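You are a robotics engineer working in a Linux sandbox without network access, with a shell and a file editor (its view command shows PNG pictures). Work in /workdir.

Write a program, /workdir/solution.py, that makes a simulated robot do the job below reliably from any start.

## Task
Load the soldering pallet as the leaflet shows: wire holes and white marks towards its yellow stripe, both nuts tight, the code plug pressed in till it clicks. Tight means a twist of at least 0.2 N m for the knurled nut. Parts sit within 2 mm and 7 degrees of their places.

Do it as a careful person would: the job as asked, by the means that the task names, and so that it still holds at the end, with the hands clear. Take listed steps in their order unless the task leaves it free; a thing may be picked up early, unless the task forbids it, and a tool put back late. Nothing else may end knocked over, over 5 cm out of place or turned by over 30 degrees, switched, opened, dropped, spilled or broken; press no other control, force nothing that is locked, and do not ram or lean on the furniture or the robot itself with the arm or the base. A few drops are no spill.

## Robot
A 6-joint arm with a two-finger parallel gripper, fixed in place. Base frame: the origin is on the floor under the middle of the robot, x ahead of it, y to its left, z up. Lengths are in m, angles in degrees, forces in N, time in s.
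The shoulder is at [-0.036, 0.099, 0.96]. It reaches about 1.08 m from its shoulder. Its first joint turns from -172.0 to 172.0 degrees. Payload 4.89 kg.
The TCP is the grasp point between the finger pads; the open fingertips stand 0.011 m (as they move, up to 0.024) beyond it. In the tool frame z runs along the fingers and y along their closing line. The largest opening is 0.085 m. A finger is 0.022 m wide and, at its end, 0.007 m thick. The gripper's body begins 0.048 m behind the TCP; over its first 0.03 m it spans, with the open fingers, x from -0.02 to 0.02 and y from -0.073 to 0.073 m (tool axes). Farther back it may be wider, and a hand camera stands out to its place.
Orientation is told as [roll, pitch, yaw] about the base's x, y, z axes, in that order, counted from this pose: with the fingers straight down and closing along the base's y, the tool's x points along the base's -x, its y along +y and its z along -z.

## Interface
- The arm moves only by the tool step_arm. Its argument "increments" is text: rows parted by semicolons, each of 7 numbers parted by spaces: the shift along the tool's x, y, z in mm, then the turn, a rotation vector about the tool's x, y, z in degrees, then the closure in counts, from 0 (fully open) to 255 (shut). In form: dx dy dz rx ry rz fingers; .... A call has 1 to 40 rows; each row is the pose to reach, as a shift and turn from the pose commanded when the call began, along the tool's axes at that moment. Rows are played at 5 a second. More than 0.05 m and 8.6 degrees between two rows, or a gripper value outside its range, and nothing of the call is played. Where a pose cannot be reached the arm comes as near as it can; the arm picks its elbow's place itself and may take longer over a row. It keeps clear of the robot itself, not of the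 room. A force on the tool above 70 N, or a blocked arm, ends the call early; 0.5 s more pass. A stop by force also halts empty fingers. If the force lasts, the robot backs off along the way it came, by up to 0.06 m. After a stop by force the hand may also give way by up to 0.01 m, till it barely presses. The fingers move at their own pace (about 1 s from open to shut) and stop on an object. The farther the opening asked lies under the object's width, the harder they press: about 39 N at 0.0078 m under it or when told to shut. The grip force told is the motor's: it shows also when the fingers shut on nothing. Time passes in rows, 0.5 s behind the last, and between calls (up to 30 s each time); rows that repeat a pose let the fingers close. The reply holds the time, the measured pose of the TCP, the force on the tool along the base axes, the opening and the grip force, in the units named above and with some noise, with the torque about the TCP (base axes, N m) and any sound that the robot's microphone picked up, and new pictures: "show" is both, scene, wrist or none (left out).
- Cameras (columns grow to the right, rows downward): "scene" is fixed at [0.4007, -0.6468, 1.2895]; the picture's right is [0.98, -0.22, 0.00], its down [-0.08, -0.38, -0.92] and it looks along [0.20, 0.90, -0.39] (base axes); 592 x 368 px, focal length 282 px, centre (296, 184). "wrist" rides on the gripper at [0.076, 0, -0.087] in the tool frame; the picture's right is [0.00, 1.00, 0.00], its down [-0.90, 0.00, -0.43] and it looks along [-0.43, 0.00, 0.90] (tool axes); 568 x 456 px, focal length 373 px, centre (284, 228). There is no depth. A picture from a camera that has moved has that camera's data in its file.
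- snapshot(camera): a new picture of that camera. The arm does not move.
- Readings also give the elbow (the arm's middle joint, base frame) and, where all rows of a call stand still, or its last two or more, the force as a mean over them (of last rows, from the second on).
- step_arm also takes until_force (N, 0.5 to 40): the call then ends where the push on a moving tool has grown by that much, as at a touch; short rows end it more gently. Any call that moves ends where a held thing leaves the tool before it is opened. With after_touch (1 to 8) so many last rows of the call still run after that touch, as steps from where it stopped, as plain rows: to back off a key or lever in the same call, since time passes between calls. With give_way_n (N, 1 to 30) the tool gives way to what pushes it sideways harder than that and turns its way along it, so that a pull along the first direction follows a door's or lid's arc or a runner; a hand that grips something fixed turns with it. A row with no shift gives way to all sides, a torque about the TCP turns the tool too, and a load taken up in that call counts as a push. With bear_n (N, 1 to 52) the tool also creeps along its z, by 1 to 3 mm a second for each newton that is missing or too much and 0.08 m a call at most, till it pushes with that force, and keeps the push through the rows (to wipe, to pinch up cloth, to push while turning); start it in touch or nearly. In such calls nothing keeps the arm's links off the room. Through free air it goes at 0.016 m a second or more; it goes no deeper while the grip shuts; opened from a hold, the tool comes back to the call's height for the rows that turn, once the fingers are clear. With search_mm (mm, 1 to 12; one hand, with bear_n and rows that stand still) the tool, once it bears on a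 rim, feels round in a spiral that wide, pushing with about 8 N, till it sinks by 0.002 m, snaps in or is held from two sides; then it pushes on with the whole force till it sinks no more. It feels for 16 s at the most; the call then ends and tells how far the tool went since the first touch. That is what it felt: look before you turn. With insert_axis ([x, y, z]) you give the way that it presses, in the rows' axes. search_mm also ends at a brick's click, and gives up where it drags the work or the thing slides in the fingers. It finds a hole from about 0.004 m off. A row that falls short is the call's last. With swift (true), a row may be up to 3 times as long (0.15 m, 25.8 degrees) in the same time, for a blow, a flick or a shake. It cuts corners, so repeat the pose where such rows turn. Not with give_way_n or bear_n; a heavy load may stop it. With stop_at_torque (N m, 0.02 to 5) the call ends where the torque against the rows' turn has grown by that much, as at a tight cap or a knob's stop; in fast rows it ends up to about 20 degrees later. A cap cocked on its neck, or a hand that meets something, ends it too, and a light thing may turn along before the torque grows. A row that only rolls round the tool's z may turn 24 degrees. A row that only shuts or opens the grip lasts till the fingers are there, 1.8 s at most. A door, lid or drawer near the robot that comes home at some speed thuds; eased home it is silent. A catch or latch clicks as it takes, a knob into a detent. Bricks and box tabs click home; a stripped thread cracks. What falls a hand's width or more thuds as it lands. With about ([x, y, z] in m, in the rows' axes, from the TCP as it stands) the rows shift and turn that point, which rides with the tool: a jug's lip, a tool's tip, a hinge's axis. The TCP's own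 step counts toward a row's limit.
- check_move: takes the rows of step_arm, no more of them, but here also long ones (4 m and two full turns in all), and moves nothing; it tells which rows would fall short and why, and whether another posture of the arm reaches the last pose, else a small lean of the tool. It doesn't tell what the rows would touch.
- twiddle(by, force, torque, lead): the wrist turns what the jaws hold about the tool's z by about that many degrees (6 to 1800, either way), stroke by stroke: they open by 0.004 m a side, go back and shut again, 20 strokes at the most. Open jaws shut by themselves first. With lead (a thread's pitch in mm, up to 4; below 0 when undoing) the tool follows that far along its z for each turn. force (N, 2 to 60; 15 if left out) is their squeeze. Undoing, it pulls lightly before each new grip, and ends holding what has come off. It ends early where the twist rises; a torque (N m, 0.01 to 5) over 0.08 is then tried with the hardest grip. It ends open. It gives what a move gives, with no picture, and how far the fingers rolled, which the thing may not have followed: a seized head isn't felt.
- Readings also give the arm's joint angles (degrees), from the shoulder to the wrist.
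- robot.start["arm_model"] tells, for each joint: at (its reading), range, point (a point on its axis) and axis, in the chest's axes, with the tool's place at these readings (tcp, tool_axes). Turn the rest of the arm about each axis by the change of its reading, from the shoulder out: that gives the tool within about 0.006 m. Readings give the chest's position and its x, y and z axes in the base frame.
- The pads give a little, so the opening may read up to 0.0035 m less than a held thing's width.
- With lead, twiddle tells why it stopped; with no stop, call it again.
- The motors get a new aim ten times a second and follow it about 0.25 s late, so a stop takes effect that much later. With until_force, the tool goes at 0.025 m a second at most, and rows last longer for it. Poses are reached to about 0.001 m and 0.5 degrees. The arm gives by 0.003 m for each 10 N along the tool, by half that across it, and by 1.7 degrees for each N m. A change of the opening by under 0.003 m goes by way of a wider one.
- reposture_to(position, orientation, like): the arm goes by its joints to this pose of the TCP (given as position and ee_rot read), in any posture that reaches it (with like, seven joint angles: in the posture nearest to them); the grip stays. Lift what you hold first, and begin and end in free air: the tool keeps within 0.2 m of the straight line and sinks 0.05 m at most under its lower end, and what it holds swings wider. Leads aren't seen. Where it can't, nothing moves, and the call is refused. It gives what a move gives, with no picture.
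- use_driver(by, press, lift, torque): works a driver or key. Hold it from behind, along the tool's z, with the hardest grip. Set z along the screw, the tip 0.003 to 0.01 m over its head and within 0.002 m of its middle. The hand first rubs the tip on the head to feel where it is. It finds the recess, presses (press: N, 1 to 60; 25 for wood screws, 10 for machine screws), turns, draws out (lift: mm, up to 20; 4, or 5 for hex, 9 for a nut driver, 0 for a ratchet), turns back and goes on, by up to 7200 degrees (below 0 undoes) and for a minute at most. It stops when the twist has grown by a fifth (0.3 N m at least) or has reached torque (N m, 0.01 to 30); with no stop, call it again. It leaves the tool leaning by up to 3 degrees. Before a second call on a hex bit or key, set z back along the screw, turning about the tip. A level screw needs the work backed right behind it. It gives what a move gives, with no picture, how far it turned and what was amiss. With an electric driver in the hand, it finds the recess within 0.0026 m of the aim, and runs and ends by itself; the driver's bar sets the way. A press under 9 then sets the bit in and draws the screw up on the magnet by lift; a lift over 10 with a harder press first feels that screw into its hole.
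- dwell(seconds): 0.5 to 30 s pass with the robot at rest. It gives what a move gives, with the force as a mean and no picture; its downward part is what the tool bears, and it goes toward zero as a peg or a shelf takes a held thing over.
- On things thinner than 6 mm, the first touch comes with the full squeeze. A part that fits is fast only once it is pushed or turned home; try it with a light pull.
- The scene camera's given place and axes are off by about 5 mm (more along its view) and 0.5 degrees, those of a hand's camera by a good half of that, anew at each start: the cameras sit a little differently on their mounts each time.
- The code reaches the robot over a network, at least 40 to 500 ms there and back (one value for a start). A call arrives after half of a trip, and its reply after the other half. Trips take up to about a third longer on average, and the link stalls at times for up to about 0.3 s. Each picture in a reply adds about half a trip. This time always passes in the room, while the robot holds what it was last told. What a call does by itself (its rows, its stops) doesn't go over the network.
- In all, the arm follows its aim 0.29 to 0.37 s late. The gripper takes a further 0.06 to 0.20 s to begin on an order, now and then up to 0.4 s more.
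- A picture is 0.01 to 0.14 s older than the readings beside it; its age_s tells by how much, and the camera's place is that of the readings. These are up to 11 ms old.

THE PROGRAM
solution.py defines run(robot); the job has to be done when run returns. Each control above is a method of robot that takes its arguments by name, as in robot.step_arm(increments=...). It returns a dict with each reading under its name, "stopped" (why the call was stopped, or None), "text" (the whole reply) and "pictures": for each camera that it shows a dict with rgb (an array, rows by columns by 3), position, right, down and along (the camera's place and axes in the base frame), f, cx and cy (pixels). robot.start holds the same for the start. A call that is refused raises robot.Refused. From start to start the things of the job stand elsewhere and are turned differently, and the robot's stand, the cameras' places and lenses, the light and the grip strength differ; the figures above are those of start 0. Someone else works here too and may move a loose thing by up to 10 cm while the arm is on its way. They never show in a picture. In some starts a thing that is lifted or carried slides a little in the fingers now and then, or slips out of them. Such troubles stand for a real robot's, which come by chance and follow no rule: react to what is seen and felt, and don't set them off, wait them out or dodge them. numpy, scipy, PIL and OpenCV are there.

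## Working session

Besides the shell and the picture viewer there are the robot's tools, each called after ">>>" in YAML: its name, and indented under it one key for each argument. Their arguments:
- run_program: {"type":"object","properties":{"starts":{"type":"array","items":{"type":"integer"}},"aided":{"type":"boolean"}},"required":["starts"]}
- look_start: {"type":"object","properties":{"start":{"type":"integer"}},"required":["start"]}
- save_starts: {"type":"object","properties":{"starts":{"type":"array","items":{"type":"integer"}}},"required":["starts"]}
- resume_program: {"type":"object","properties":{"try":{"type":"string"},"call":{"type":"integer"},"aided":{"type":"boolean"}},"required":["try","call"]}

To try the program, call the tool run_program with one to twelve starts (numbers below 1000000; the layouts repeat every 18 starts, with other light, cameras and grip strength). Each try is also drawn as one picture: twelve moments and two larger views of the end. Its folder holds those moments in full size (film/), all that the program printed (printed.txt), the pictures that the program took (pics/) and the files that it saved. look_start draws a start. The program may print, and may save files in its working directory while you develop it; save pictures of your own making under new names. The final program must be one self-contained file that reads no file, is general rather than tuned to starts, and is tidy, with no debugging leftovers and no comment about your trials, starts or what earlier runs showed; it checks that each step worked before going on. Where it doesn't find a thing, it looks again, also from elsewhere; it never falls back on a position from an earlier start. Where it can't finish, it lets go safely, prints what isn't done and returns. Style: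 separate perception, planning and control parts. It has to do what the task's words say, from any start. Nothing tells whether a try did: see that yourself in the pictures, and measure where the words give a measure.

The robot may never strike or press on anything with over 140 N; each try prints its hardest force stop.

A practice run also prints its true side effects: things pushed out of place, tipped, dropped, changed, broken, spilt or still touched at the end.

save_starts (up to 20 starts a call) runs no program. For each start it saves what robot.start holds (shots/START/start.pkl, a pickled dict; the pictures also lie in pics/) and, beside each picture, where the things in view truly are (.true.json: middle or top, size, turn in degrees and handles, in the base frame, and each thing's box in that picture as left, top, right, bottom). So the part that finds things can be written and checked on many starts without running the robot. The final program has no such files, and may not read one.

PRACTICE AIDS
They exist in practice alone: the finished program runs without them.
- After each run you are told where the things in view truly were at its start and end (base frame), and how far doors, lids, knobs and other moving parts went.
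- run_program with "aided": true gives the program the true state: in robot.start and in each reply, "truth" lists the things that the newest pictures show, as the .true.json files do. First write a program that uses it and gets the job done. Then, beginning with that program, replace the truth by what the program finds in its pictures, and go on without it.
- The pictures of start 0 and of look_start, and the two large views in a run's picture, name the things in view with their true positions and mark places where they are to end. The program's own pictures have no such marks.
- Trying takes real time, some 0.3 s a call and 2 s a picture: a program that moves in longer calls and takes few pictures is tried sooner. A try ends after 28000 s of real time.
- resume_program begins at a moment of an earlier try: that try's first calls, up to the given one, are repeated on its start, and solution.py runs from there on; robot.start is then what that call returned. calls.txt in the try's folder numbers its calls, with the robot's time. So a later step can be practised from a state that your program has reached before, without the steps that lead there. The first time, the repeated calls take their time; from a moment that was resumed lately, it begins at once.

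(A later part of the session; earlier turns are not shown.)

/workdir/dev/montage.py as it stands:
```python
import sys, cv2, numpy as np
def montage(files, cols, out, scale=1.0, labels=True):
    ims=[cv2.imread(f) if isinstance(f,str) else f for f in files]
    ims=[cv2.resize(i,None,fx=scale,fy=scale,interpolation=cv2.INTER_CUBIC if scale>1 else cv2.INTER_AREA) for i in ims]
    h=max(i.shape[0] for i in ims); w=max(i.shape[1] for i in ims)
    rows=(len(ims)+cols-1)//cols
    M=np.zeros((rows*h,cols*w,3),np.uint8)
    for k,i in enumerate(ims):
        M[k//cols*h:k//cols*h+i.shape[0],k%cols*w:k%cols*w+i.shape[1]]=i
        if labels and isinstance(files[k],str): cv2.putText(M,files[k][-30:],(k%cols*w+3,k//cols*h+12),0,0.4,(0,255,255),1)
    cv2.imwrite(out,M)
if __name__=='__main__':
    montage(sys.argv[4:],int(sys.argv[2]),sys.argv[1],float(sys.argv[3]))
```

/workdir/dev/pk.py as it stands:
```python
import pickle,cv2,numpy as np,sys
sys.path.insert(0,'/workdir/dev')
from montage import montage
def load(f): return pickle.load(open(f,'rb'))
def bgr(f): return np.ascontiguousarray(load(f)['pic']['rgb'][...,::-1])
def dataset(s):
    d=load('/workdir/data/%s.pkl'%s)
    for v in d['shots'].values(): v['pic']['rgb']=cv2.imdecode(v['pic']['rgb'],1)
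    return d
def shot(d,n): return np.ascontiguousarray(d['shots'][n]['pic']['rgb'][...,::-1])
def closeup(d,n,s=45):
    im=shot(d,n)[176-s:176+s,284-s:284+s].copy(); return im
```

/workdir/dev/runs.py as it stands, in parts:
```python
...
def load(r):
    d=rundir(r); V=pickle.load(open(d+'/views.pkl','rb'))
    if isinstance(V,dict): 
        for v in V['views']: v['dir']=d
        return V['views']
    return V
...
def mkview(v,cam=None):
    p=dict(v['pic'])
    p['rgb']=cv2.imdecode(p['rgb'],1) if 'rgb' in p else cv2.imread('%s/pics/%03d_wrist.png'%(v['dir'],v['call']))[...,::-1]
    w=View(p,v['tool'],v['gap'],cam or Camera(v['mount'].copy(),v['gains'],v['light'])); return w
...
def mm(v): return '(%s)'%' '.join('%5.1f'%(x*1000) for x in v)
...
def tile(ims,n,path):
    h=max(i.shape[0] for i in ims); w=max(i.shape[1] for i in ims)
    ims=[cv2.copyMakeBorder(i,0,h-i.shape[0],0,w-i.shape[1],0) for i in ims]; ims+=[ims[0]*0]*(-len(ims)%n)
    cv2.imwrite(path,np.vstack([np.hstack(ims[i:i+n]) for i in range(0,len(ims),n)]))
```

```bash
cd /workdir && grep -v "KEY stopped in row" runs/012_start1/printed.txt | cut -c1-260 | head -150
```

```text
start 1 {'k': 1, 'force': 25}
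    53   pallet moved (0.0 1.7 0.0) [-0.0 -0.0 -0.1]
    53 stock v1-8 bar:1.47 board:1.69 board:1.69 board:1.61 nut:1.52 nut:1.39 terminal:1.84 terminal:1.74 terminal:1.69 relay:1.59 relay:1.55 relay:1.53 plug:1.59 missing []
    69 identify code plug v[14, 15, 16] lead 0.38 e0.78 a0.84 at (90.4 -118.4 16.2) tilt 0  true:(0.4 0.4 -0.8) tilt 0/0 yaw -131.0/-13.2
    69  pick D c0.3 w15 tip(-0.0 0.0 17.1) tilt 0>0 play 7/4
    94  lifted gap 14.9 grip 21
    98  in hand v18 e0.64 a0.95 moved (-4.2 0.0 10.7) [0.0 -30.6 0.0] gap 14.9  true:(3.9 -3.4 -12.6) tilt 1/31 yaw 169.0/-44.9
   103  in hand v19 e0.50 a0.99 moved (-0.1 -0.0 0.2) [-0.0 0.0 -0.0] gap 14.9  true:(-1.8 1.3 -12.5) tilt 30/0 yaw 173.0/-44.9
   107  over off(0.6 0.1 13.5) [-0.1 0.0 0.0] F[-0.1, -0.1, -0.3] gap 14.9
   112   shut grip 20.1 off(-0.6 0.4 -2.3) [-0.1 0.0 0.0] F[-0.2, -0.1, 0.1] gap 14.9
   130   bear (8,) off(-1.4 0.5 -11.5) [-0.4 0.6 0.4] F[0.3, -1.0, 7.4] gap 14.9 None the tool went since the first touch: [0.0002, 0.0003, -0.0089]
   132   bear (14,) off(-1.4 0.3 -11.7) [-0.6 0.8 0.9] F[-0.5, -0.3, 12.8] gap 14.9 None 
   133   bear (20,) off(-1.5 0.3 -11.6) [-0.7 0.9 0.9] F[-1.9, -0.2, 19.2] gap 14.9 None 
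   135   bear (28,) off(-1.5 0.2 -11.7) [-0.9 0.9 0.9] F[-3.1, 0.4, 26.6] gap 14.9 None 
   137   bear (36,) off(-1.5 0.3 -11.8) [-0.9 0.9 0.8] F[-4.8, 0.8, 34.5] gap 14.9 None 
   139   bear (46,) off(-1.5 0.2 -11.8) [-1.2 0.9 0.8] F[-7.6, 0.8, 44.4] gap 14.9 None 
   140   eased off(-1.5 0.4 -11.7) [-0.6 0.6 0.9] F[-1.6, -2.6, 14.2] gap 14.9
   142   pulled off(-1.4 0.4 -11.6) [-0.4 0.7 1.0] F[0.7, -1.0, 11.7] gap 14.9
   144  in hand v20 e0.57 a0.91 moved (0.6 0.1 -2.3) [0.1 39.2 0.0] gap 14.9  true:(0.0 0.7 -13.3) tilt 65/40 yaw -166.0/-44.0
   144  let go off(-8.3 -6.7 -5.5) [-28.7 28.1 1.0] F[-1.8, -0.2, 18.2] gap 14.9
   150  NOT in place code plug v[21] e0.50 a0.71 w1.00 (1.3 0.1 -0.0) [0.0 -0.0 0.0]  true:(-2.0 3.8 -1.8) tilt 89/0 yaw -135.0/-90.0
   166 identify code plug v[22, 23, 24] lead 0.28 e0.66 a0.82 at (39.6 -125.2 27.2) tilt 90  true:(-0.5 0.7 0.2) tilt 89/90 yaw -135.0/-134.9
   166  pick A90 c7.9 w15 tip(-2.0 0.0 22.4) tilt 0>0 play 7/7
   194  lifted gap 14.8 grip 20
   197  in hand v26 e0.45 a0.76 moved (0.0 0.0 0.7) [0.0 0.0 0.0] gap 14.8  true:(-0.7 1.1 -1.1) tilt 89/90 yaw -151.0/3.2
   205   touch  F[0.4, 0.0, -0.6] gap 14.8 short 7.9 
   206  let go  F[0.8, 0.6, 0.5] gap 14.8
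   224 identify code plug v[27, 28, 29] lead 0.29 e0.77 a0.76 at (39.4 -230.0 22.2) tilt 90  true:(-0.6 0.9 0.2) tilt 90/90 yaw -150.0/-150.8
   224  pick D c3.9 w15 tip(-4.6 0.0 22.4) tilt 60>30 play 7/2
   252  lifted gap 14.6 grip 20
   258  in hand v31 e0.56 a0.50 moved (0.4 0.1 0.7) [0.0 -0.0 -0.0] gap 14.6  true:(-0.1 -0.3 -1.5) tilt 0/0 yaw -122.0/-0.2
   263  in hand v32 e0.59 a0.45 moved (-0.0 0.0 -0.0) [0.0 0.0 -0.0] gap 14.6  true:(0.6 -0.2 -0.5) tilt 0/0 yaw -122.0/-0.2
   267  over off(0.2 -0.7 14.0) [-0.1 -0.2 -0.2] F[-0.4, 0.4, -0.2] gap 14.6
   270   touch off(0.2 -0.3 6.1) [0.0 -0.1 -0.1] F[-0.7, -0.2, -1.6] gap 14.6 short 9.1 
   271   shut grip 20.1 off(0.2 -0.2 6.1) [0.0 -0.1 -0.1] F[-0.4, -0.1, -2.6] gap 14.6
   280   KEY heard snap
   280   bear (8,) off(0.5 2.3 -2.7) [0.7 0.3 0.8] F[-0.4, 0.2, 7.0] gap 15.1 stopped in row the tool went since the first touch: [0.0014, -0.0008, -0.0071] | heard: snap
   282   bear (14,) off(-0.1 3.7 -3.8) [1.7 0.4 0.7] F[-2.9, 0.5, 10.8] gap 14.8 None 
   284   bear (20,) off(-0.2 4.2 -5.1) [1.9 0.3 0.8] F[-2.2, 0.4, 17.7] gap 14.8 None 
   285   bear (28,) off(-0.2 4.3 -5.1) [2.2 0.3 0.8] F[-3.2, -0.1, 26.7] gap 14.8 None 
   287   bear (36,) off(-0.2 4.4 -5.0) [2.4 0.3 0.8] F[-4.2, -0.5, 34.7] gap 14.8 None 
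   289   bear (46,) off(-0.2 4.5 -5.1) [2.6 0.3 0.8] F[-5.6, -0.9, 44.5] gap 14.8 None 
   290   eased off(-0.2 4.2 -5.1) [1.9 0.4 0.8] F[-2.8, 3.9, 19.5] gap 14.8
   291   pulled off(-0.2 4.3 -5.1) [1.8 0.4 0.8] F[-2.0, 4.1, 16.9] gap 14.8
   294  in hand v33 e0.54 a0.00 moved (-8.3 -0.0 0.8) [-0.1 9.1 0.0] gap 14.8  true:(9.2 -0.1 -2.3) tilt 6/7 yaw -115.0/0.9
   294  let go off(-0.2 9.1 -1.3) [-7.3 0.4 0.8] F[-3.8, 1.5, 19.3] gap 14.8
   300  NOT in place code plug v[34] e0.79 a0.95 w0.87 (-0.3 2.4 0.0) [0.0 -0.0 4.0]  true:(-1.0 -0.2 -1.8) tilt 3/0 yaw -115.0/-90.0
   319 identify code plug v[35, 36, 37] lead 0.37 e0.85 a0.95 at (38.9 -121.8 25.7) tilt 1  true:(-0.1 0.1 -1.3) tilt 3/1 yaw -115.0/-88.0
   335  in place code plug v[38, 39, 40] e0.92 a0.95 w0.67 (-0.4 -0.4 1.6) [-1.7 -0.8 -5.9]  true:(-1.1 -0.0 -1.8) tilt 3/0 yaw -115.0/-90.0
   352 identify screw terminal v[41, 42, 43] lead 0.31 e0.91 a0.93 at (-113.8 289.4 15.3) tilt 25  true:(0.0 0.3 -0.7) tilt 25/25 yaw -49.0/-49.7
   352  pick A0 c1.0 w23 tip(0.0 0.9 4.9) tilt 20>15 play 7/7
   378  lifted gap 22.8 grip 23
   386  in hand v45 e0.88 a0.94 moved (-0.1 -0.0 -0.4) [-0.0 0.0 -0.0] gap 22.8  true:(-0.3 -0.2 0.6) tilt 0/0 yaw 150.0/150.0
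   393   touch  F[-0.2, -0.1, -0.2] gap 22.8 short 8.3 
   394  let go  F[0.0, -0.4, 1.4] gap 22.8
   412 identify screw terminal v[46, 47, 48] lead 0.30 e0.88 a0.94 at (-149.7 -119.6 10.9) tilt 0  true:(0.1 0.3 -0.1) tilt 0/0 yaw 150.0/150.2
   412  pick D c1.3 w12 tip(0.0 0.0 8.3) tilt 0>0 play 7/4
   438  lifted gap 12.3 grip 19
   444  in hand v50 e0.77 a0.94 moved (-0.0 0.0 -0.9) [0.0 0.0 0.0] gap 12.3  true:(-0.2 -0.4 -0.1) tilt 0/0 yaw -90.0/-90.3
   449  in hand v51 e0.82 a0.91 moved (-0.0 0.1 0.1) [0.0 0.0 0.0] gap 12.3  true:(0.2 0.5 -0.5) tilt 0/0 yaw -90.0/-90.3
   453  over off(-0.8 -0.3 8.5) [-0.0 0.5 0.1] F[0.5, 0.6, 0.1] gap 12.3
   456   touch off(-0.4 -0.2 -0.2) [-0.0 0.5 0.1] F[-0.1, -0.6, 0.6] gap 12.3 short 2.8 
   456  let go off(-0.4 -0.2 -0.2) [-0.0 0.5 0.1] F[-0.1, -0.6, 0.6] gap 12.3
   461  in place screw terminal v[52] e0.80 a0.97 w0.92 (-0.3 -0.1 0.0) [0.0 0.0 -0.0]  true:(-0.2 -0.1 -0.0) tilt 0/0 yaw -90.0/-90.0
   474  in place screw terminal v[53, 54, 55] e0.93 a0.86 w0.81 (-0.6 0.4 -0.0) [2.3 0.5 0.2]  true:(-0.1 -0.0 -0.0) tilt 0/0 yaw -90.0/-89.9
   490 identify clamp bar v[56, 57, 58] lead 0.32 e0.80 a0.29 at (-3.8 -308.2 8.5) tilt 90  true:(0.3 -0.2 -0.5) tilt 90/90 yaw -8.0/-7.7
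   490  pick A50 c5.5 w12 tip(0.0 3.3 6.0) tilt 0>40 play 7/2
   516  lifted gap 12.5 grip 19
   520  in hand v60 e0.91 a0.34 moved (-0.0 0.0 0.9) [0.1 -1.6 0.0] gap 12.5  true:(0.7 -0.7 -1.0) tilt 50/50 yaw 0.0/1.1
   528   touch  F[-0.8, -0.1, 1.2] gap 12.5 short 6.4 
   529  let go  F[-0.6, -0.5, -0.2] gap 12.5
   555 identify clamp bar v[61, 62, 63] lead 0.35 e0.88 a0.66 at (-50.0 -243.0 20.6) tilt 0  true:(0.1 -0.0 -0.4) tilt 0/0 yaw -1.0/-0.9
   555  pick D c1.0 w18 tip(0.0 0.0 3.2) tilt 0>0 play 7/4
   578  lifted gap 18.0 grip 22
   582  in hand v65 e1.00 a0.37 moved (0.0 -0.0 -0.1) [-0.0 -0.1 0.0] gap 18.0  true:(-0.2 -0.3 -0.7) tilt 0/0 yaw 90.0/90.1
   586  in hand v66 e1.00 a0.64 moved (-0.0 -0.0 0.1) [-0.0 0.2 0.0] gap 18.0  true:(0.3 -0.4 -0.8) tilt 0/0 yaw 90.0/90.1
   589  over off(-0.4 0.8 19.7) [0.2 0.3 -0.0] F[-0.6, -0.2, -2.3] gap 18.0
   593   touch off(-0.8 1.0 7.4) [0.1 -0.2 -0.1] F[-2.2, -3.1, -0.3] gap 18.0 short 10.5 
   597   bear (10,) off(-0.7 0.7 -2.4) [0.4 0.1 -0.1] F[-2.0, -2.0, 5.0] gap 18.0 stopped in row the tool went since the first touch: [-0.0003, -0.0003, -0.0097]
   598  let go off(-0.7 0.7 -2.0) [0.2 0.1 -0.1] F[-2.0, 0.2, -0.3] gap 18.0
   603  NOT in place clamp bar v[67] e0.93 a1.00 w0.79 (2.1 0.5 -0.0) [-0.0 0.0 -0.1]  true:(-1.0 -1.0 1.6) tilt 0/0 yaw 90.0/-89.9
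   618 identify clamp bar v[68, 69, 70] lead 0.41 e0.89 a0.64 at (-4.4 0.6 36.7) tilt 0  true:(-0.4 -0.4 -0.3) tilt 0/0 yaw 90.0/90.1
   638  in place clamp bar v[71, 72, 73] e0.82 a0.62 w0.89 (-1.3 -0.0 -1.1) [-3.0 -0.1 -0.0]  true:(-1.1 -1.0 1.6) tilt 0/0 yaw 90.0/-90.0
   654 identify knurled nut v[74, 75, 76] lead 0.45 e0.87 a0.68 at (-172.6 -284.2 10.9) tilt 53  true:(0.3 -0.2 -0.1) tilt 55/53 yaw 144.0/115.7
   654  pick D c1.5 w26 tip(-0.0 0.0 6.0) tilt 53>0 play 7/4
   681  lifted gap 25.3 grip 20
   689  in hand v78 e0.73 a0.92 moved (0.0 -0.0 0.2) [-0.0 0.0 0.0] gap 25.3  true:(0.2 0.3 -0.4) tilt 2/0 yaw -91.0/44.5
   692  in hand v79 e0.73 a0.92 moved (0.0 0.0 -0.2) [-0.0 0.0 0.0] gap 25.3  true:(0.2 0.1 -0.9) tilt 2/0 yaw -91.0/44.5
   696  over off(0.3 0.1 8.8) [-0.1 0.1 -0.0] F[0.5, -0.6, 0.1] gap 25.3
   698   touch off(0.5 -0.3 5.6) [-0.1 0.1 -0.0] F[-0.2, -0.2, -2.2] gap 25.3 short 8.6 
   708   bear (8,) off(2.0 -1.6 1.7) [0.3 0.4 0.1] F[-1.1, 0.4, 7.3] gap 25.3 stopped in row the tool went since the first touch: [-0.0013, -0.0014, -0.004]
   711    truth [('bar', 0.385, 0.771, 90.0, 0), ('nut', 0.509, 0.793, -90.0, 0)]
   733   STOP the grip shut on nothing [-0.0, -0.0, 0.2]
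   733   twiddle 1080 z 75.7 off(1.1 0.2 0.7) [0.5 0.4 9.8] F[-0.0, -0.0, 0.2] gap 0.0 the grip shut on nothing fingers rolled: 170.0 | strokes: 2
   734    truth [('bar', 0.385, 0.771, 90.0, 0)]
   734  let go off(1.1 0.2 0.7) [0.5 0.4 9.8] F[0.2, -0.2, -0.2] gap 0.0
   740  NOT in place knurled nut v[82] e0.12 a-1.00 w0.96 (0.4 0.8 -0.0) [-0.0 0.0 -2.6]  true:(32.9 -3.0 24.9) tilt 180/0 yaw 111.0/-90.0
   753 identify knurled nut v[83, 84, 85] lead 0.46 e0.86 a0.87 at (-38.2 127.2 26.3) tilt 180  true:(-0.3 0.2 0.3) tilt 180/180 yaw 111.0/64.6
   753  pick A90 c11.0 w26 tip(0.4 0.0 8.1) tilt 30>60 play 7/7
   777  lifted gap 26.2 grip 20
   783  in hand v87 e0.86 a0.76 moved (-0.7 0.0 0.4) [-0.0 0.0 0.0] gap 26.2  true:(-0.5 0.3 -0.7) tilt 90/90 yaw 150.0/104.7
   791   touch  F[-0.6, 0.3, 0.2] gap 26.2 short 7.4 
   792  let go  F[0.3, -0.3, -0.9] gap 26.2
   811 identify knurled nut v[88, 89, 90] lead 0.30 e0.73 a0.60 at (-113.3 -218.2 27.5) tilt 90  true:(0.6 -0.2 -0.5) tilt 90/90 yaw 150.0/-29.7
   811  pick A15 c1.6 w26 tip(-4.7 0.0 11.1) tilt 22>52 play 7/7
   835  lifted gap 25.4 grip 20
   841  in hand v92 e0.87 a0.83 moved (-0.2 0.0 0.2) [-0.0 -0.0 0.0] gap 25.4  true:(0.5 -0.4 -0.6) tilt 15/15 yaw -162.0/150.1
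   848   touch  F[-0.5, 0.1, 0.5] gap 25.4 short 7.9 
   849  let go  F[-0.8, 0.2, -0.1] gap 25.4
   873 identify knurled nut v[93, 94, 95] lead 0.39 e0.85 a0.85 at (-110.1 -219.8 21.0) tilt 0  true:(-0.2 0.2 -0.0) tilt 0/0 yaw -164.0/-40.7
   873  pick D c0.2 w26 tip(-0.0 0.0 4.6) tilt 0>0 play 7/4
   895  lifted gap 25.5 grip 20
   899  in hand v97 e0.83 a0.89 moved (-0.0 -0.0 0.5) [0.0 0.0 -0.0] gap 25.5  true:(0.1 -0.1 -1.2) tilt 1/0 yaw -83.0/90.3
   903  in hand v98 e0.87 a0.88 moved (-0.0 -0.0 -0.1) [0.0 0.0 -0.0] gap 25.5  true:(0.2 -0.1 -0.7) tilt 1/0 yaw -83.0/90.3
   906  over off(-0.8 -0.5 10.6) [0.0 0.3 -0.2] F[-0.1, -0.5, -0.8] gap 25.5
   908   touch off(0.1 -1.0 5.4) [-0.1 0.2 -0.2] F[-0.5, -0.3, -2.4] gap 26.0 short 8.5 
   919   bear (8,) off(-4.5 -0.8 -6.2) [-0.3 0.0 -3.4] F[-1.7, -0.9, 6.9] gap 25.1 stopped in row the tool went since the first touch: [0.0003, 0.0046, -0.0112]
   922    truth [('bar', 0.386, 0.771, 90.0, 0), ('nut', 0.509, 0.793, -82.0, 0)]
   987   twiddle 1080 z 66.9 off(1.0 -1.5 -6.9) [0.3 0.6 176.6] F[0.0, -0.1, -0.2] gap 38.0 None fingers rolled: 1080.0 | strokes: 7
CAP
cpu 148 s, 100 views, clock 987
```

```bash
cd /workdir && grep -n -i "nut\|twiddle" runs/011_start4/printed.txt | cut -c1-260 | head -50; echo; grep -n -i "twiddle" runs/011_start4/calls.txt | cut -c1-300 | head; sed -n '/def screw/,/def /p' runs/011_start4/solution.py | head -40
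```

```text
2:    45 stock v1-8 bar:1.69 board:1.66 board:1.65 board:1.64 nut:1.83 nut:1.69 terminal:1.98 terminal:1.64 terminal:1.53 relay:1.36 relay:1.32 relay:1.32 plug:1.36 missing []
16:   198 stock v27-30 bar:1.69 board:1.66 board:1.65 board:1.64 nut:1.83 nut:1.69 terminal:1.53 relay:1.36 relay:1.32 relay:1.32 plug:1.36 terminal:1.89 missing []
42:   394 stock v47-50 bar:1.69 board:1.66 board:1.65 board:1.64 nut:1.83 nut:1.69 relay:1.36 relay:1.32 relay:1.32 plug:1.36 terminal:0.00 missing []
80:   634 stock v76-79 bar:1.69 board:1.66 board:1.65 board:1.64 nut:1.83 nut:1.69 relay:1.32 plug:1.36 relay:0.00 missing []
95:   740 stock v87-90 bar:1.69 board:1.66 board:1.65 board:1.64 nut:1.83 nut:1.69 plug:1.36 relay:0.00 relay:0.00 missing []
111:   841 stock v98-101 bar:1.69 board:1.66 board:1.65 board:1.64 nut:1.83 nut:1.69 plug:1.36 relay:0.00 relay:0.00 missing []
173:  1274 identify knurled nut v[156, 157, 158] lead 0.37 e0.77 a0.91 at (-102.6 -155.2 6.2) tilt 0  true:(0.0 -0.1 0.2) tilt 0/0 yaw -34.0/38.7
181:  1372   twiddle off(-1.2 0.2 0.8) [8.3 0.8 149.7] F[-0.1, -0.0, -0.0] gap 39.1 None fingers rolled: 1110.0 | strokes: 7
182:  1438   twiddle off(-0.5 0.1 -2.1) [7.7 0.2 149.9] F[0.0, 0.2, 0.0] gap 38.4 None fingers rolled: 900.0 | strokes: 6
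183:  1504   twiddle off(0.8 0.7 -2.4) [7.5 -0.6 150.6] F[-0.3, 0.0, -0.5] gap 38.4 None fingers rolled: 900.0 | strokes: 6
184:  1592   twiddle off(-1.2 0.4 -2.2) [-4.9 -0.2 -105.8] F[-0.2, -0.2, -0.4] gap 39.0 None fingers rolled: 796.0 | strokes: 8
185:  1645   twiddle off(-1.0 -0.7 -2.8) [-3.4 -0.3 -87.4] F[0.0, 0.1, -0.0] gap 39.0 the twist at the wrist rose to the torque asked for fingers rolled: 316.0 | strokes: 7 | stopped: the twist at the wrist rose to the torque asked for
188:  1663  confirm knurled nut v[162, 163, 164] e0.78 a0.69 off (-0.1 0.5 -1.7) [1.9 -1.0 4.6]  true:(-0.4 0.1 0.9) tilt 0/0 yaw -147.0/-90.1
189:Setback: the knurled nut doesn't sit right.
190:  1677 stock v165-168 nut:1.69 plug:1.36 nut:0.00 missing []
191:  1691 identify knurled nut v[169, 170, 171] lead 0.44 e0.91 a0.89 at (120.6 -252.1 6.2) tilt 0  true:(0.0 0.0 0.2) tilt 0/0 yaw 115.0/24.9
198:  1746   twiddle off(2.5 5.3 5.2) [-1.5 0.0 -29.5] F[0.2, 0.0, 0.1] gap 0.0 the grip shut on nothing fingers rolled: 210.0 | strokes: 2 | stopped: the grip shut on nothing
200:  1763  confirm knurled nut v[175, 176, 177] e0.76 a0.89 off (0.1 0.7 -1.4) [3.6 -1.1 -14.5]  true:(-0.3 0.2 0.9) tilt 0/0 yaw -147.0/-90.1
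201:  1775 identify knurled nut v[178, 179, 180] lead 0.02 NONE
202:Setback: the knurled nut is not where it was thought to be.
203:  1788 stock v181-184 plug:1.36 nut:1.76 missing []
204:  1808 identify knurled nut v[185, 186, 187] lead 0.43 e0.77 a0.92 at (-7.8 96.9 50.3) tilt 0  true:(-0.3 0.1 -0.7) tilt 2/0 yaw -118.0/4.1
212:  1910   twiddle off(-4.4 2.8 17.6) [13.6 -0.1 128.8] F[-0.1, -0.0, 0.1] gap 39.2 None fingers rolled: 1130.0 | strokes: 7
213:  1912   twiddle off(-4.6 3.1 19.7) [13.6 -0.1 128.8] F[0.1, 0.2, 1.1] gap 0.0 the jaws are shut, and hold nothing fingers rolled: 0.0 | strokes: 0 | stopped: the jaws are shut, and hold nothing
216:  1928  confirm knurled nut v[191, 192, 193] e0.26 a-0.01 off (-2.6 -0.0 -0.4) [1.1 9.8 -1.0]  true:(3.5 -11.8 -7.0) tilt 2/0 yaw -160.0/-90.0
217:Setback: the knurled nut doesn't sit right.
218:  1942   recheck knurled nut [196, 195, 197, 194] None
219:  1942 stock v194-197 plug:1.36 nut:1.74 missing []
220:  1961 identify knurled nut v[198, 199, 200] lead 0.45 e0.78 a0.87 at (-8.7 -112.3 58.0) tilt 0  true:(-0.1 -0.1 -0.0) tilt 2/0 yaw -160.0/22.1
228:  2049   twiddle off(-0.9 -1.2 18.7) [-6.0 -0.2 -50.2] F[-0.1, 0.2, 0.8] gap 0.0 the grip shut on nothing fingers rolled: 770.0 | strokes: 5 | stopped: the grip shut on nothing
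231:  2064  confirm knurled nut v[204, 205, 206] e0.29 a-0.08 off (-0.6 2.1 -0.8) [7.6 2.5 9.6]  true:(1.6 -12.8 -7.0) tilt 2/0 yaw 178.0/-90.0
232:Setback: the knurled nut doesn't sit right.
233:  2078   recheck knurled nut [210, 209, 208, 207] None
234:  2078 stock v207-210 plug:1.36 nut:1.76 missing []
235:  2095 identify knurled nut v[211, 212, 213] lead 0.06 NONE
236:Setback: the knurled nut is not where it was thought to be.
237:  2110 stock v214-217 plug:1.36 nut:1.74 missing []
238:  2128 identify knurled nut v[218, 219, 220] lead 0.07 NONE
239:Setback: the knurled nut is not where it was thought to be.
240:  2141 stock v221-224 plug:1.36 nut:1.37 missing []
241:  2159 identify knurled nut v[225, 226, 227] lead 0.02 NONE
242:Setback: the knurled nut is not where it was thought to be.
243:  2172 stock v228-231 plug:1.36 nut:1.63 missing []

624:624 1372.3 s twiddle
625:625 1437.7 s twiddle
626:626 1503.6 s twiddle
627:627 1591.6 s twiddle
628:628 1645.2 s twiddle
672:672 1746.5 s twiddle
722:722 1909.7 s twiddle
723:723 1912.5 s twiddle
767:767 2049.1 s twiddle
    def screw_on(self, seat):
        arm = self.arm
        arm.feel(shifted(arm.aim, -(self.height_over(seat) + 3 * MM) * Z), 1.2 * MM)
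        for _ in range(5):
            arm.twiddle(by=1800, force=15, torque=0.3, lead=1.0)
            if arm.reply["stopped"]:
                break
        return self.let_go(7 * MM)

    def press_in(self, seat):
```

```bash
cd /workdir && grep -v "KEY stopped in row" runs/012_start15/printed.txt | cut -c1-230 | head -120
```

```text
start 15 {'k': 15, 'force': 35}
    44   pallet moved (-2.3 -0.8 0.0) [-0.0 0.0 0.0]
    44 stock v1-8 bar:1.76 board:1.73 board:1.68 board:1.68 nut:1.78 nut:1.22 terminal:1.92 terminal:1.74 terminal:1.59 relay:1.68 relay:1.41 relay:1.30 plug:1.64 missing []
    57 identify board v[14, 15, 16] lead 0.37 e0.89 a0.99 at (-107.0 -117.4 11.3) tilt 170  true:(0.0 0.6 -0.7) tilt 170/170 yaw 101.0/101.2
    57  pick A70 c6.5 w64 tip(-0.1 0.0 -3.9) tilt 54>50 play 4/7
    86  lifted gap 63.6 grip 26
    95  in hand v18 e0.56 a0.96 moved (0.6 0.0 0.6) [0.1 -1.1 -0.5] gap 63.6  true:(0.8 -0.2 -0.2) tilt 70/69 yaw 15.0/14.2
   102   touch  F[0.1, 0.7, 1.2] gap 63.6 short 7.6 
   104  let go  F[0.4, -0.2, 0.6] gap 63.6
   121 identify board v[19, 20, 21] lead 0.02 NONE
Setback: the board is not where it was thought to be.
   144 stock v23-26 bar:1.76 board:1.68 board:1.68 nut:1.78 nut:1.22 terminal:1.92 terminal:1.74 terminal:1.59 relay:1.68 relay:1.41 relay:1.30 plug:1.64 missing ['board']
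   161 identify board v[27, 28, 29] lead 0.20 e0.95 a0.65 at (-127.0 3.7 13.4) tilt 0  true:(0.0 -0.4 -0.6) tilt 0/0 yaw 100.0/99.9
   161  pick D c1.0 w46 tip(0.0 0.0 -4.3) tilt 0>0 play 7/4
   187  lifted gap 45.9 grip 26
   194  in hand v31 e0.94 a0.86 moved (0.1 -0.1 2.6) [-0.1 -0.0 0.0] gap 45.9  true:(-0.2 0.0 -0.4) tilt 0/0 yaw -90.0/-89.8
   197  in hand v32 e0.94 a0.85 moved (0.1 -0.0 -0.2) [-0.0 0.1 -0.0] gap 45.9  true:(-0.3 -0.3 0.3) tilt 0/0 yaw -90.0/-89.8
   201  over off(-0.3 0.4 12.1) [-0.1 0.0 -0.4] F[0.6, 0.3, 0.1] gap 45.9
   204   touch off(-0.3 0.3 -0.0) [-0.1 0.0 -0.3] F[-0.7, -0.4, -0.4] gap 45.9 short 3.0 
   204  let go off(-0.3 0.3 -0.0) [-0.1 0.0 -0.3] F[-0.7, -0.4, -0.4] gap 45.9
   210  in place board v[33] e0.96 a0.82 w0.99 (-0.3 0.0 0.0) [0.0 0.0 -0.2]  true:(0.0 -0.1 -0.2) tilt 0/0 yaw -90.0/-90.0
   226 identify board v[34, 35, 36] lead 0.19 e0.96 a0.82 at (-140.6 82.3 13.3) tilt 0  true:(0.4 0.2 -0.7) tilt 0/0 yaw -80.0/-80.2
   226  pick D c0.9 w46 tip(0.0 0.0 -4.3) tilt 0>0 play 7/4
   250  lifted gap 46.1 grip 26
   253  in hand v38 e0.95 a0.85 moved (0.1 -0.1 -0.8) [-0.2 -0.6 0.1] gap 46.1  true:(-0.3 0.0 -0.4) tilt 1/0 yaw -90.0/-89.8
   257  in hand v39 e0.94 a0.86 moved (0.1 0.0 -0.2) [-0.2 0.1 -0.0] gap 46.1  true:(-0.5 -0.4 -0.0) tilt 1/1 yaw -90.0/-89.7
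   260  over off(-1.0 -0.6 11.0) [0.1 0.1 -0.2] F[-0.3, 0.7, -0.5] gap 46.1
   264   touch off(-0.4 0.1 -0.3) [0.1 -0.1 -0.1] F[0.0, -3.0, 0.0] gap 46.1 short 2.8 
   264  let go off(-0.4 0.1 -0.3) [0.1 -0.1 -0.1] F[0.0, -3.0, 0.0] gap 46.1
   268  in place board v[40] e0.98 a0.85 w0.99 (-0.2 0.1 0.0) [0.0 0.0 0.1]  true:(0.0 -0.1 -0.2) tilt 0/0 yaw -90.0/-90.0
   305 stock v41-50 bar:1.76 nut:1.78 nut:1.22 terminal:1.92 terminal:1.74 terminal:1.59 relay:1.68 relay:1.41 relay:1.30 plug:1.64 board:1.09 missing []
   326 identify board v[51, 52, 53] lead 0.00 NONE
Setback: the board is not where it was thought to be.
   350   recheck knurled nut [57, 58] None
   350 stock v55-58 bar:1.76 nut:1.78 terminal:1.92 terminal:1.74 terminal:1.59 relay:1.68 relay:1.41 relay:1.30 plug:1.64 nut:1.74 missing ['board']
   390   recheck board case [60, 61] None
   390 stock v59-68 bar:1.76 nut:1.78 terminal:1.92 terminal:1.74 terminal:1.59 relay:1.68 relay:1.41 relay:1.30 plug:1.64 nut:1.74 board:1.61 missing []
   406 identify board v[69, 70, 71] lead 0.19 e0.97 a0.78 at (-48.4 234.7 8.5) tilt 0  true:(-0.3 -0.3 -0.5) tilt 0/0 yaw 15.0/15.4
   406  pick A0 c3.3 w64 tip(0.0 0.0 0.6) tilt 0>0 play 7/7
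Setback: the fingers didn't close on the board as they should.
   456   recheck code plug [76, 75, 77, 74] None
   456 stock v74-77 bar:1.76 nut:1.78 terminal:1.92 terminal:1.74 terminal:1.59 relay:1.68 relay:1.41 relay:1.30 nut:1.74 board:0.00 plug:1.42 missing []
   472 identify board v[78, 79, 80] lead 0.20 e0.96 a0.79 at (-48.1 234.2 8.4) tilt 0  true:(-0.1 0.1 -0.6) tilt 0/0 yaw 15.0/15.4
   472  pick A0 c3.4 w64 tip(0.0 0.0 0.6) tilt 0>0 play 7/7
Setback: the fingers didn't close on the board as they should.
   521 stock v83-86 bar:1.76 nut:1.78 terminal:1.92 terminal:1.74 terminal:1.59 relay:1.68 relay:1.41 relay:1.30 nut:1.74 board:0.00 plug:1.42 missing []
   536 identify board v[87, 88, 89] lead 0.21 e0.96 a0.85 at (-48.2 234.5 8.4) tilt 0  true:(-0.2 0.4 -0.6) tilt 0/0 yaw 15.0/15.0
   536  pick A0 c3.4 w64 tip(0.0 0.0 0.6) tilt 0>0 play 7/7
Setback: the fingers didn't close on the board as they should.
   589 stock v92-95 bar:1.76 nut:1.78 terminal:1.92 terminal:1.74 terminal:1.59 relay:1.68 relay:1.41 relay:1.30 nut:1.74 board:0.00 plug:1.42 missing []
   604 identify board v[96, 97, 98] lead 0.20 e0.94 a0.75 at (-48.0 233.3 8.4) tilt 0  true:(0.1 0.2 -0.6) tilt 0/0 yaw 15.0/15.0
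   604  pick A0 c3.5 w64 tip(0.0 0.0 0.6) tilt 0>0 play 7/7
Setback: the fingers didn't close on the board as they should.
   657 stock v101-104 bar:1.76 nut:1.78 terminal:1.92 terminal:1.74 terminal:1.59 relay:1.68 relay:1.41 relay:1.30 nut:1.74 board:0.00 plug:1.42 missing []
   671 identify board v[105, 106, 107] lead 0.21 e0.92 a0.80 at (-47.7 233.1 8.1) tilt 0  true:(0.3 0.1 -0.9) tilt 0/0 yaw 15.0/15.2
   671  pick A0 c3.9 w64 tip(0.0 0.0 1.0) tilt 0>0 play 7/7
Setback: the fingers didn't close on the board as they should.
   724 stock v110-113 bar:1.76 nut:1.78 terminal:1.92 terminal:1.74 terminal:1.59 relay:1.68 relay:1.41 relay:1.30 nut:1.74 board:0.00 plug:1.42 missing []
   739 identify board v[114, 115, 116] lead 0.22 e0.96 a0.85 at (-47.2 232.2 8.4) tilt 0  true:(-0.2 0.1 -0.6) tilt 0/0 yaw 15.0/14.7
   739  pick A0 c3.5 w64 tip(0.0 0.0 0.6) tilt 0>0 play 7/7
Setback: the fingers didn't close on the board as they should.
Not done: a screw terminal is not in its place; a screw terminal is not in its place; a screw terminal is not in its place; a relay is not in its place; a relay is not in its place; a relay is not in its place; a board is not in i
cpu 189 s, 118 views, clock 774
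```

```bash
cd /workdir && cat dev/lib.py | head -80; cat dev/t_survey.py; cat dev/t_hand.py; ls dev; ls runs/012_start11/pics | head -20; head -30 runs/012_start11/calls.txt
```

```text
import sys,glob,time
sys.path.insert(0,'/workdir/dev')
from pk import *
exec(''.join(open(f).read() for f in sorted(glob.glob('/workdir/dev/src/*.py'))),globals())
SETS=[18,19,20,21,22,23,24,25,26,27,28,29,30,31,14,33,34,17]
def views_of(d):
    cam=Camera(); cam.balance(d['shots']['over0']['pic']['rgb'])
    return cam,{n:View(v['pic'],v['tool'],v['gap'],cam) for n,v in d['shots'].items()}
def paintmap(v):
    out=np.zeros(v.rgb.shape,np.float32)
    for n,c in dict(green=(0,200,0),gold=(0,200,255),red=(0,0,255),brown=(40,70,120),blue=(255,60,0),black=(120,0,120),grey=(90,90,90),metal=(165,165,165)).items():
        out+=v.paint(n)[...,None]*np.array(c,np.float32)
    return (np.clip(out,0,255)*(0.4+0.6*v.clear[...,None])).astype(np.uint8)
def bgrv(v): return np.ascontiguousarray(np.clip(v.rgb[...,::-1],0,255).astype(np.uint8))
def draw(v,shape,T,scale=1,crop=None,col=(255,0,255),im=None,matches=False):
    if im is None:
        im=bgrv(v)
        if scale!=1: im=cv2.resize(im,None,fx=scale,fy=scale,interpolation=cv2.INTER_CUBIC)
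    m=match_edges(shape,T,v,2)
    if m:
        px=v.project(apply(T,m.points))
        for p in px:
            q=((p+.5)*scale-.5)
            cv2.circle(im,(int(round(q[0]*8)),int(round(q[1]*8))),6,col,-1,cv2.LINE_AA,3)
    if crop:
        c=np.round((v.project(apply(T,shape.middle))+.5)*scale).astype(int); s=int(crop*scale)
        im=cv2.copyMakeBorder(im,s,s,s,s,0); c=np.clip(c,0,np.array(im.shape[1::-1])-2*s); im=im[c[1]:c[1]+2*s,c[0]:c[0]+2*s]
    return im
def tr(d,name): return [t for t in d['truth'] if t['name']==name]
def yawof(T): return np.degrees(np.arctan2(T[1,0],T[0,0]))
def rectify(v,T,origin,ex,ey,w,h,res=0.2):
    """plane patch in part frame (mm)"""
    u,vv=np.meshgrid(np.arange(w/res+1)*res,np.arange(h/res+1)*res)
    P=(np.array(origin)+u[...,None]*np.array(ex)+vv[...,None]*np.array(ey))*MM
    px=v.project(apply(T,P.reshape(-1,3))).reshape(u.shape+(2,))
    return lookup(v.rgb,px),lookup(v.clear,px)
def grid(im,x0,y0,res,step=5,flip=False):
    im=np.ascontiguousarray(np.clip(im[...,::-1],0,255).astype(np.uint8))
    for x in np.arange(np.ceil(x0/step)*step,x0+im.shape[1]*res,step):
        c=int(round((x-x0)/res)); cv2.line(im,(c,0),(c,6),(0,255,255),1); cv2.putText(im,'%d'%x,(c-8,18),0,.35,(0,255,255))
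    for y in np.arange(np.ceil(y0/step)*step,y0+im.shape[0]*res,step):
        c=int(round((y-y0)/res)); cv2.line(im,(0,c),(6,c),(0,255,255),1); cv2.putText(im,'%d'%y,(8,c+4),0,.35,(0,255,255))
    return im
from lib import *
import pickle
cal=pickle.load(open('/workdir/data/cal.pkl','rb'))
TN={BAR:'clamp bar',BOARD:'relay board',NUT:'knurled nut',TERMINAL:'screw terminal',RELAY:'cube relay',PLUG:'code plug'}
FN=['clamp parts block','flat parts block','small board rest','plug carton','board case']
sets=[int(a) for a in sys.argv[1:]] or SETS
for s in sets:
    d=dataset(s); cam,V=views_of(d); t0=time.time(); msg=[]
    f=find_standing(PALLET,Chart([V['over0']],(0.25,-0.15),(1.05,0.9)))
    e=(f.pose[:2,3]-cal[s][1][:2,3])*1000; msg.append('pallet %.0f %.0f %.1f q%.2f'%(*e,yawof(f.pose)+90,f.edges+f.area))
    P=cal[s][1][:3,3]; cam.mount=cal[s][0]
    vs=[V[n] for n in V if n.startswith('surv')]
    lf=find_leaflet([V['over0']],P); t=[t for t in tr(d,'leaflet') if abs(t['centre'][1]-P[1])<.2][0]
    lf2=find_leaflet(vs+[V['over0']],P); lf3=find_leaflet(vs+[V['over0']],P+[0,-.5,0])
    c=lambda f:apply(f.pose,LEAFLET.middle)
    msg.append('leaf %s %.0f | %s %.0f | %s %.0f'%(((c(lf)-t['centre'])[:2]*1000).round(),yawof(lf.pose)-t['yaw'],((c(lf2)-t['centre'])[:2]*1000).round(),yawof(lf2.pose)-t['yaw'],((c(lf3)-P-[.308,-.54,0])[:2]*1000).round(),yawof(lf3.pose)+90))
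    chart=Chart(vs,P[:2]+[-.3,-.56],P[:2]+[.2,.4]); known=[Thing(PALLET,cal[s][1]),Thing(LEAFLET,lf2.pose),Thing(LEAFLET,lf3.pose)]
    for sh,n in zip(FURNISHINGS,FN):
        f=find_standing(sh,chart,known)
        if f is None: msg.append('NO '+n); continue
        known.append(Thing(sh,f.pose)); t=tr(d,n)
        if t:
            e=np.linalg.norm(known[-1].centre[:2]-t[0]['centre'][:2])*1000; dy=(yawof(f.pose)-t[0]['yaw']+90)%180-90
            if e>2 or abs(dy)>2 or f.edges+f.area<.9: msg.append('%s err %.0f %.0f q%.2f'%(n,e,dy,f.edges+f.area))
    t1=time.time()
    for sh,n in ((BAR,1),(BOARD,3),(NUT,2),(TERMINAL,3),(RELAY,3),(PLUG,1)):
        th=find_parts(sh,chart,n+1,known); known+=th[:n]; ts=tr(d,TN[sh]); o=[]
        for k,x in enumerate(th):
            t=min(ts,key=lambda t:np.linalg.norm(x.centre-t['centre'])); e=np.linalg.norm(x.centre-t['centre'])*1000; dt=angle(x.pose[:3,2],Z)-t['tilt']
            o.append('%.2f'%x.merit+('' if e<3 and abs(dt)<8 else '(e%.0f t%.0f)'%(e,dt))+('X' if k>=n else ''))
        msg.append(sh.name.split()[-1]+' '+' '.join(o)+(' MISSING' if len(th)<n else ''))
    print(s,'; '.join(msg),'%.0f+%.0fs'%(t1-t0,time.time()-t1),flush=True)
    pickle.dump([(k.shape.name,k.pose) for k in known],open('/workdir/data/world_%d.pkl'%s,'wb'))
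from runs import *
V=load('011_start4'); ims=[]
for i,v in enumerate(V):
    if v['held'] and not V[i-1]['held']:
        sh=SH[v['held'][0]]; P=v['held'][1]
        for k in (i,i+1):
            if not V[k]['held']: continue
            w=mkview(V[k]); c=apply(w.tool@P,sh.middle); t=truth(V[k],sh,c)
            tr=(np.array(t['centre'])-c)@w.tool[:3,:3]
            f=refine(sh,w.tool@P,[w],(.0001,.0003,.004,.3,.3,.5),axes=w.tool[:3,:3]); d=inverse(w.tool)@f.pose
            g=refine(sh,w.tool@P,[w],(.0001,.0003,.004,.3,10,.5),axes=w.tool[:3,:3]); e=inverse(w.tool)@g.pose
            print(k,sh.name[-8:].ljust(8),'true',mm(tr),'z only',mm(apply(d,sh.middle)-apply(P,sh.middle)),'e%.2f a%.2f'%(f.edges,f.area),'z+pitch',mm(apply(e,sh.middle)-apply(P,sh.middle)),rv(e@inverse(P)),'e%.2f a%.2f'%(g.edges,g.area))
            if k==i and len(ims)<20: ims.append(draw(w,sh,w.tool@P,2,80))
tile(ims,5,'/workdir/view/hand.png')
base.py
build.sh
collect.py
cstat.py
debug.py
exp1.py
ids.py
lib.py
lint.py
mock.py
montage.py
pk.py
runs.py
src
sub.py
t_adjust.py
t_cal.py
t_chart.py
t_dbg.py
t_dbg2.py
t_dbg3.py
t_ev.py
t_furn.py
t_hand.py
t_parts.py
t_plan.py
t_survey.py
tri.py
000_scene.json
000_scene.png
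000_wrist.json
000_wrist.png
004_wrist.json
004_wrist.png
007_wrist.json
007_wrist.png
009_wrist.json
009_wrist.png
012_wrist.json
012_wrist.png
014_wrist.json
014_wrist.png
017_wrist.json
017_wrist.png
019_wrist.json
019_wrist.png
022_wrist.json
022_wrist.pnghead: cannot open 'runs/012_start11/calls.txt' for reading: No such file or directory
```

```bash
cd /workdir && cat dev/mock.py | head -60; cat dev/pk.py; cd dev; export OMP_NUM_THREADS=1 OPENBLAS_NUM_THREADS=1; cat > /tmp/a.py <<'E'
from runs import *
V=load('012_start17'); ims=[]
for i in range(8):
    v=V[i]; w=mkview(v); print(i,v['call'],v['clock'],v['gains'],v['light'],mm(v['tool'][:3,3]))
    ims.append(cv2.imread('%s/pics/%03d_wrist.png'%(v['dir'],v['call'])))
tile([cv2.resize(i,None,fx=.7,fy=.7) for i in ims],4,'/workdir/view/a.png')
E
PYTHONPATH=. python3 /tmp/a.py; ls /workdir/runs/012_start17/pics | head -20
```

```text
"""a crude stand-in robot: follows rows exactly, shows the nearest stored picture; only to catch crashes"""
import pickle,cv2,numpy as np,sys
sys.path.insert(0,'/workdir/dev')
from montage import montage
def load(f): return pickle.load(open(f,'rb'))
def bgr(f): return np.ascontiguousarray(load(f)['pic']['rgb'][...,::-1])
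def dataset(s):
    d=load('/workdir/data/%s.pkl'%s)
    for v in d['shots'].values(): v['pic']['rgb']=cv2.imdecode(v['pic']['rgb'],1)
    return d
def shot(d,n): return np.ascontiguousarray(d['shots'][n]['pic']['rgb'][...,::-1])
def closeup(d,n,s=45):
    im=shot(d,n)[176-s:176+s,284-s:284+s].copy(); return im
000_scene.json
000_scene.png
000_wrist.json
000_wrist.png
004_wrist.json
004_wrist.png
007_wrist.json
007_wrist.png
009_wrist.json
009_wrist.png
012_wrist.json
012_wrist.png
014_wrist.json
014_wrist.png
017_wrist.json
017_wrist.png
019_wrist.json
019_wrist.png
022_wrist.json
022_wrist.pngTraceback (most recent call last):
  File "/tmp/a.py", line 1, in <module>
    from runs import *
  File "/workdir/dev/runs.py", line 1, in <module>
    from lib import *
  File "/workdir/dev/lib.py", line 3, in <module>
    from pk import *
  File "/workdir/dev/pk.py", line 1, in <module>
    import pickle,cv2,numpy as np,sys
ModuleNotFoundError: No module named 'cv2'
```

View /workdir/view/a.png

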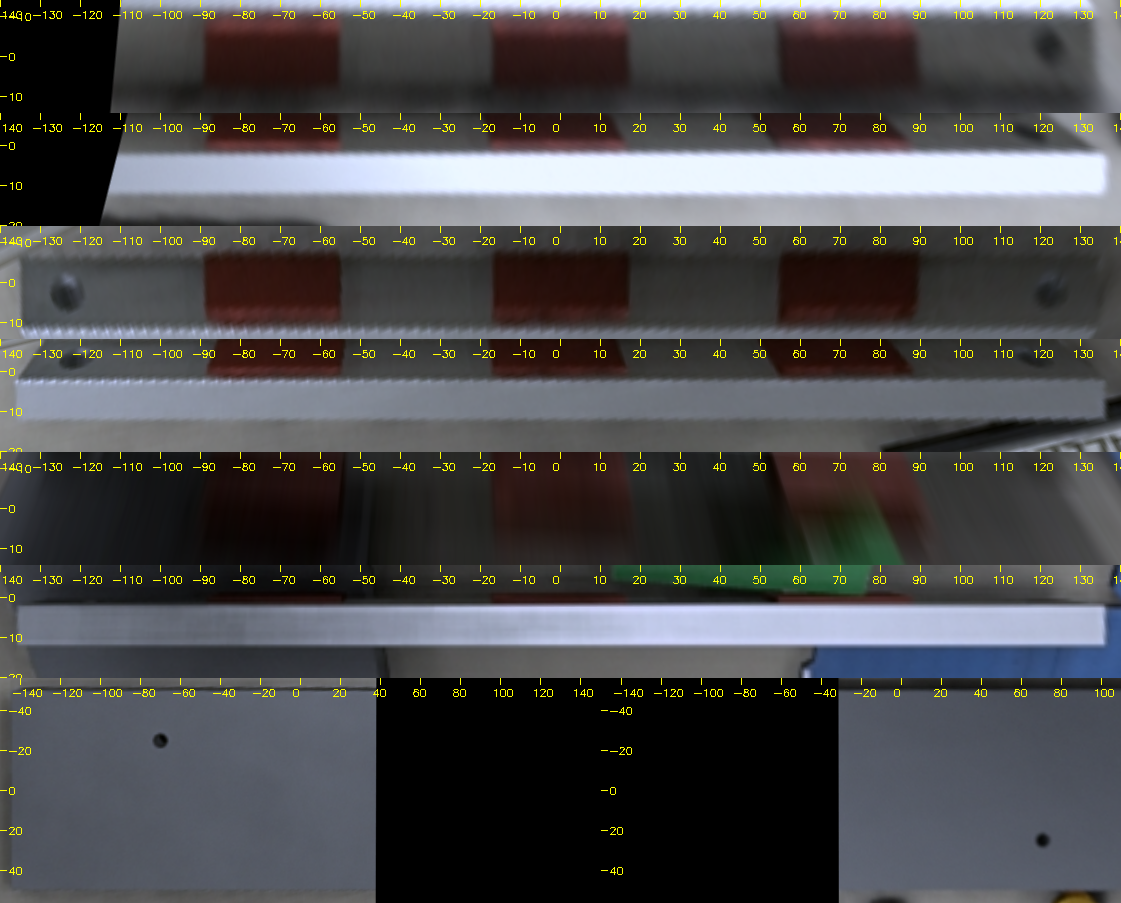

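```bash
cd /workdir/dev; echo $PYTHONPATH; export OMP_NUM_THREADS=1 OPENBLAS_NUM_THREADS=1; cp /tmp/a.py tmp.py; python3 tmp.py; python3 - <<'E'
import pickle
c=pickle.load(open('/workdir/runs/012_start17/views.pkl','rb'))['calls']
for i,x in enumerate(c[:24]): print(i+1,x['control'],len(x['args'].get('increments','').split(';')),x['args'].get('show'),x['reply']['clock'],x['reply']['position'],x['reply']['stopped'])
E
```

```text
1 step_arm 5 None 18.1 [0.5488, 0.1073, 1.0599] None
2 step_arm 7 None 20.6 [0.5065, 0.3311, 1.1464] None
3 step_arm 1 wrist 21.7 [0.5066, 0.3307, 1.1465] None
4 step_arm 9 None 26.1 [0.6046, 0.6165, 0.9986] None
5 step_arm 1 wrist 27.2 [0.6046, 0.6164, 0.9984] None
6 step_arm 4 None 29.1 [0.6162, 0.4628, 0.9999] None
7 step_arm 1 wrist 30.2 [0.616, 0.4633, 1.0001] None
8 step_arm 5 None 32.2 [0.6181, 0.2936, 1.0027] None
9 step_arm 1 wrist 33.4 [0.6182, 0.2942, 1.0024] None
10 step_arm 5 None 35.5 [0.6165, 0.1251, 1.0006] None
11 step_arm 1 wrist 36.6 [0.6168, 0.1255, 1.0005] None
12 step_arm 4 None 38.4 [0.742, 0.1122, 0.9999] None
13 step_arm 1 wrist 39.6 [0.7415, 0.1124, 1.0] None
14 step_arm 5 None 41.8 [0.7408, 0.2943, 0.9995] None
15 step_arm 1 wrist 43.0 [0.7407, 0.2944, 0.9994] None
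16 step_arm 5 None 46.0 [0.7426, 0.4728, 0.9965] None
17 step_arm 1 wrist 48.0 [0.7427, 0.4728, 0.9965] None
18 step_arm 6 None 51.2 [0.7291, 0.618, 0.9935] None
19 step_arm 1 wrist 53.2 [0.7291, 0.618, 0.9935] None
20 step_arm 6 None 62.7 [0.7576, 0.4192, 0.8984] None
21 step_arm 1 wrist 63.9 [0.7572, 0.4197, 0.8983] None
22 step_arm 12 None 68.0 [0.7362, 0.3932, 0.8949] None
23 step_arm 1 wrist 69.6 [0.7362, 0.3932, 0.8947] None
24 step_arm 10 None 73.3 [0.66, 0.4437, 0.8866] None[ WARN:0@0.360] global loadsave.cpp:275 findDecoder imread_('/workdir/runs/012_start17/pics/003_wrist.png'): can't open/read file: check file path/integrity
Traceback (most recent call last):
  File "/workdir/dev/tmp.py", line 4, in <module>
    v=V[i]; w=mkview(v); print(i,v['call'],v['clock'],v['gains'],v['light'],mm(v['tool'][:3,3]))
              ~~~~~~^^^
  File "/workdir/dev/runs.py", line 15, in mkview
    p['rgb']=cv2.imdecode(p['rgb'],1) if 'rgb' in p else cv2.imread('%s/pics/%03d_wrist.png'%(v['dir'],v['call']))[...,::-1]
                                                         ~~~~~~~~~~~~~~~~~~~~~~~~~~~~~~~~~~~~~~~~~~~~~~~~~~~~~~~~~^^^^^^^^^^
TypeError: 'NoneType' object is not subscriptable
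```

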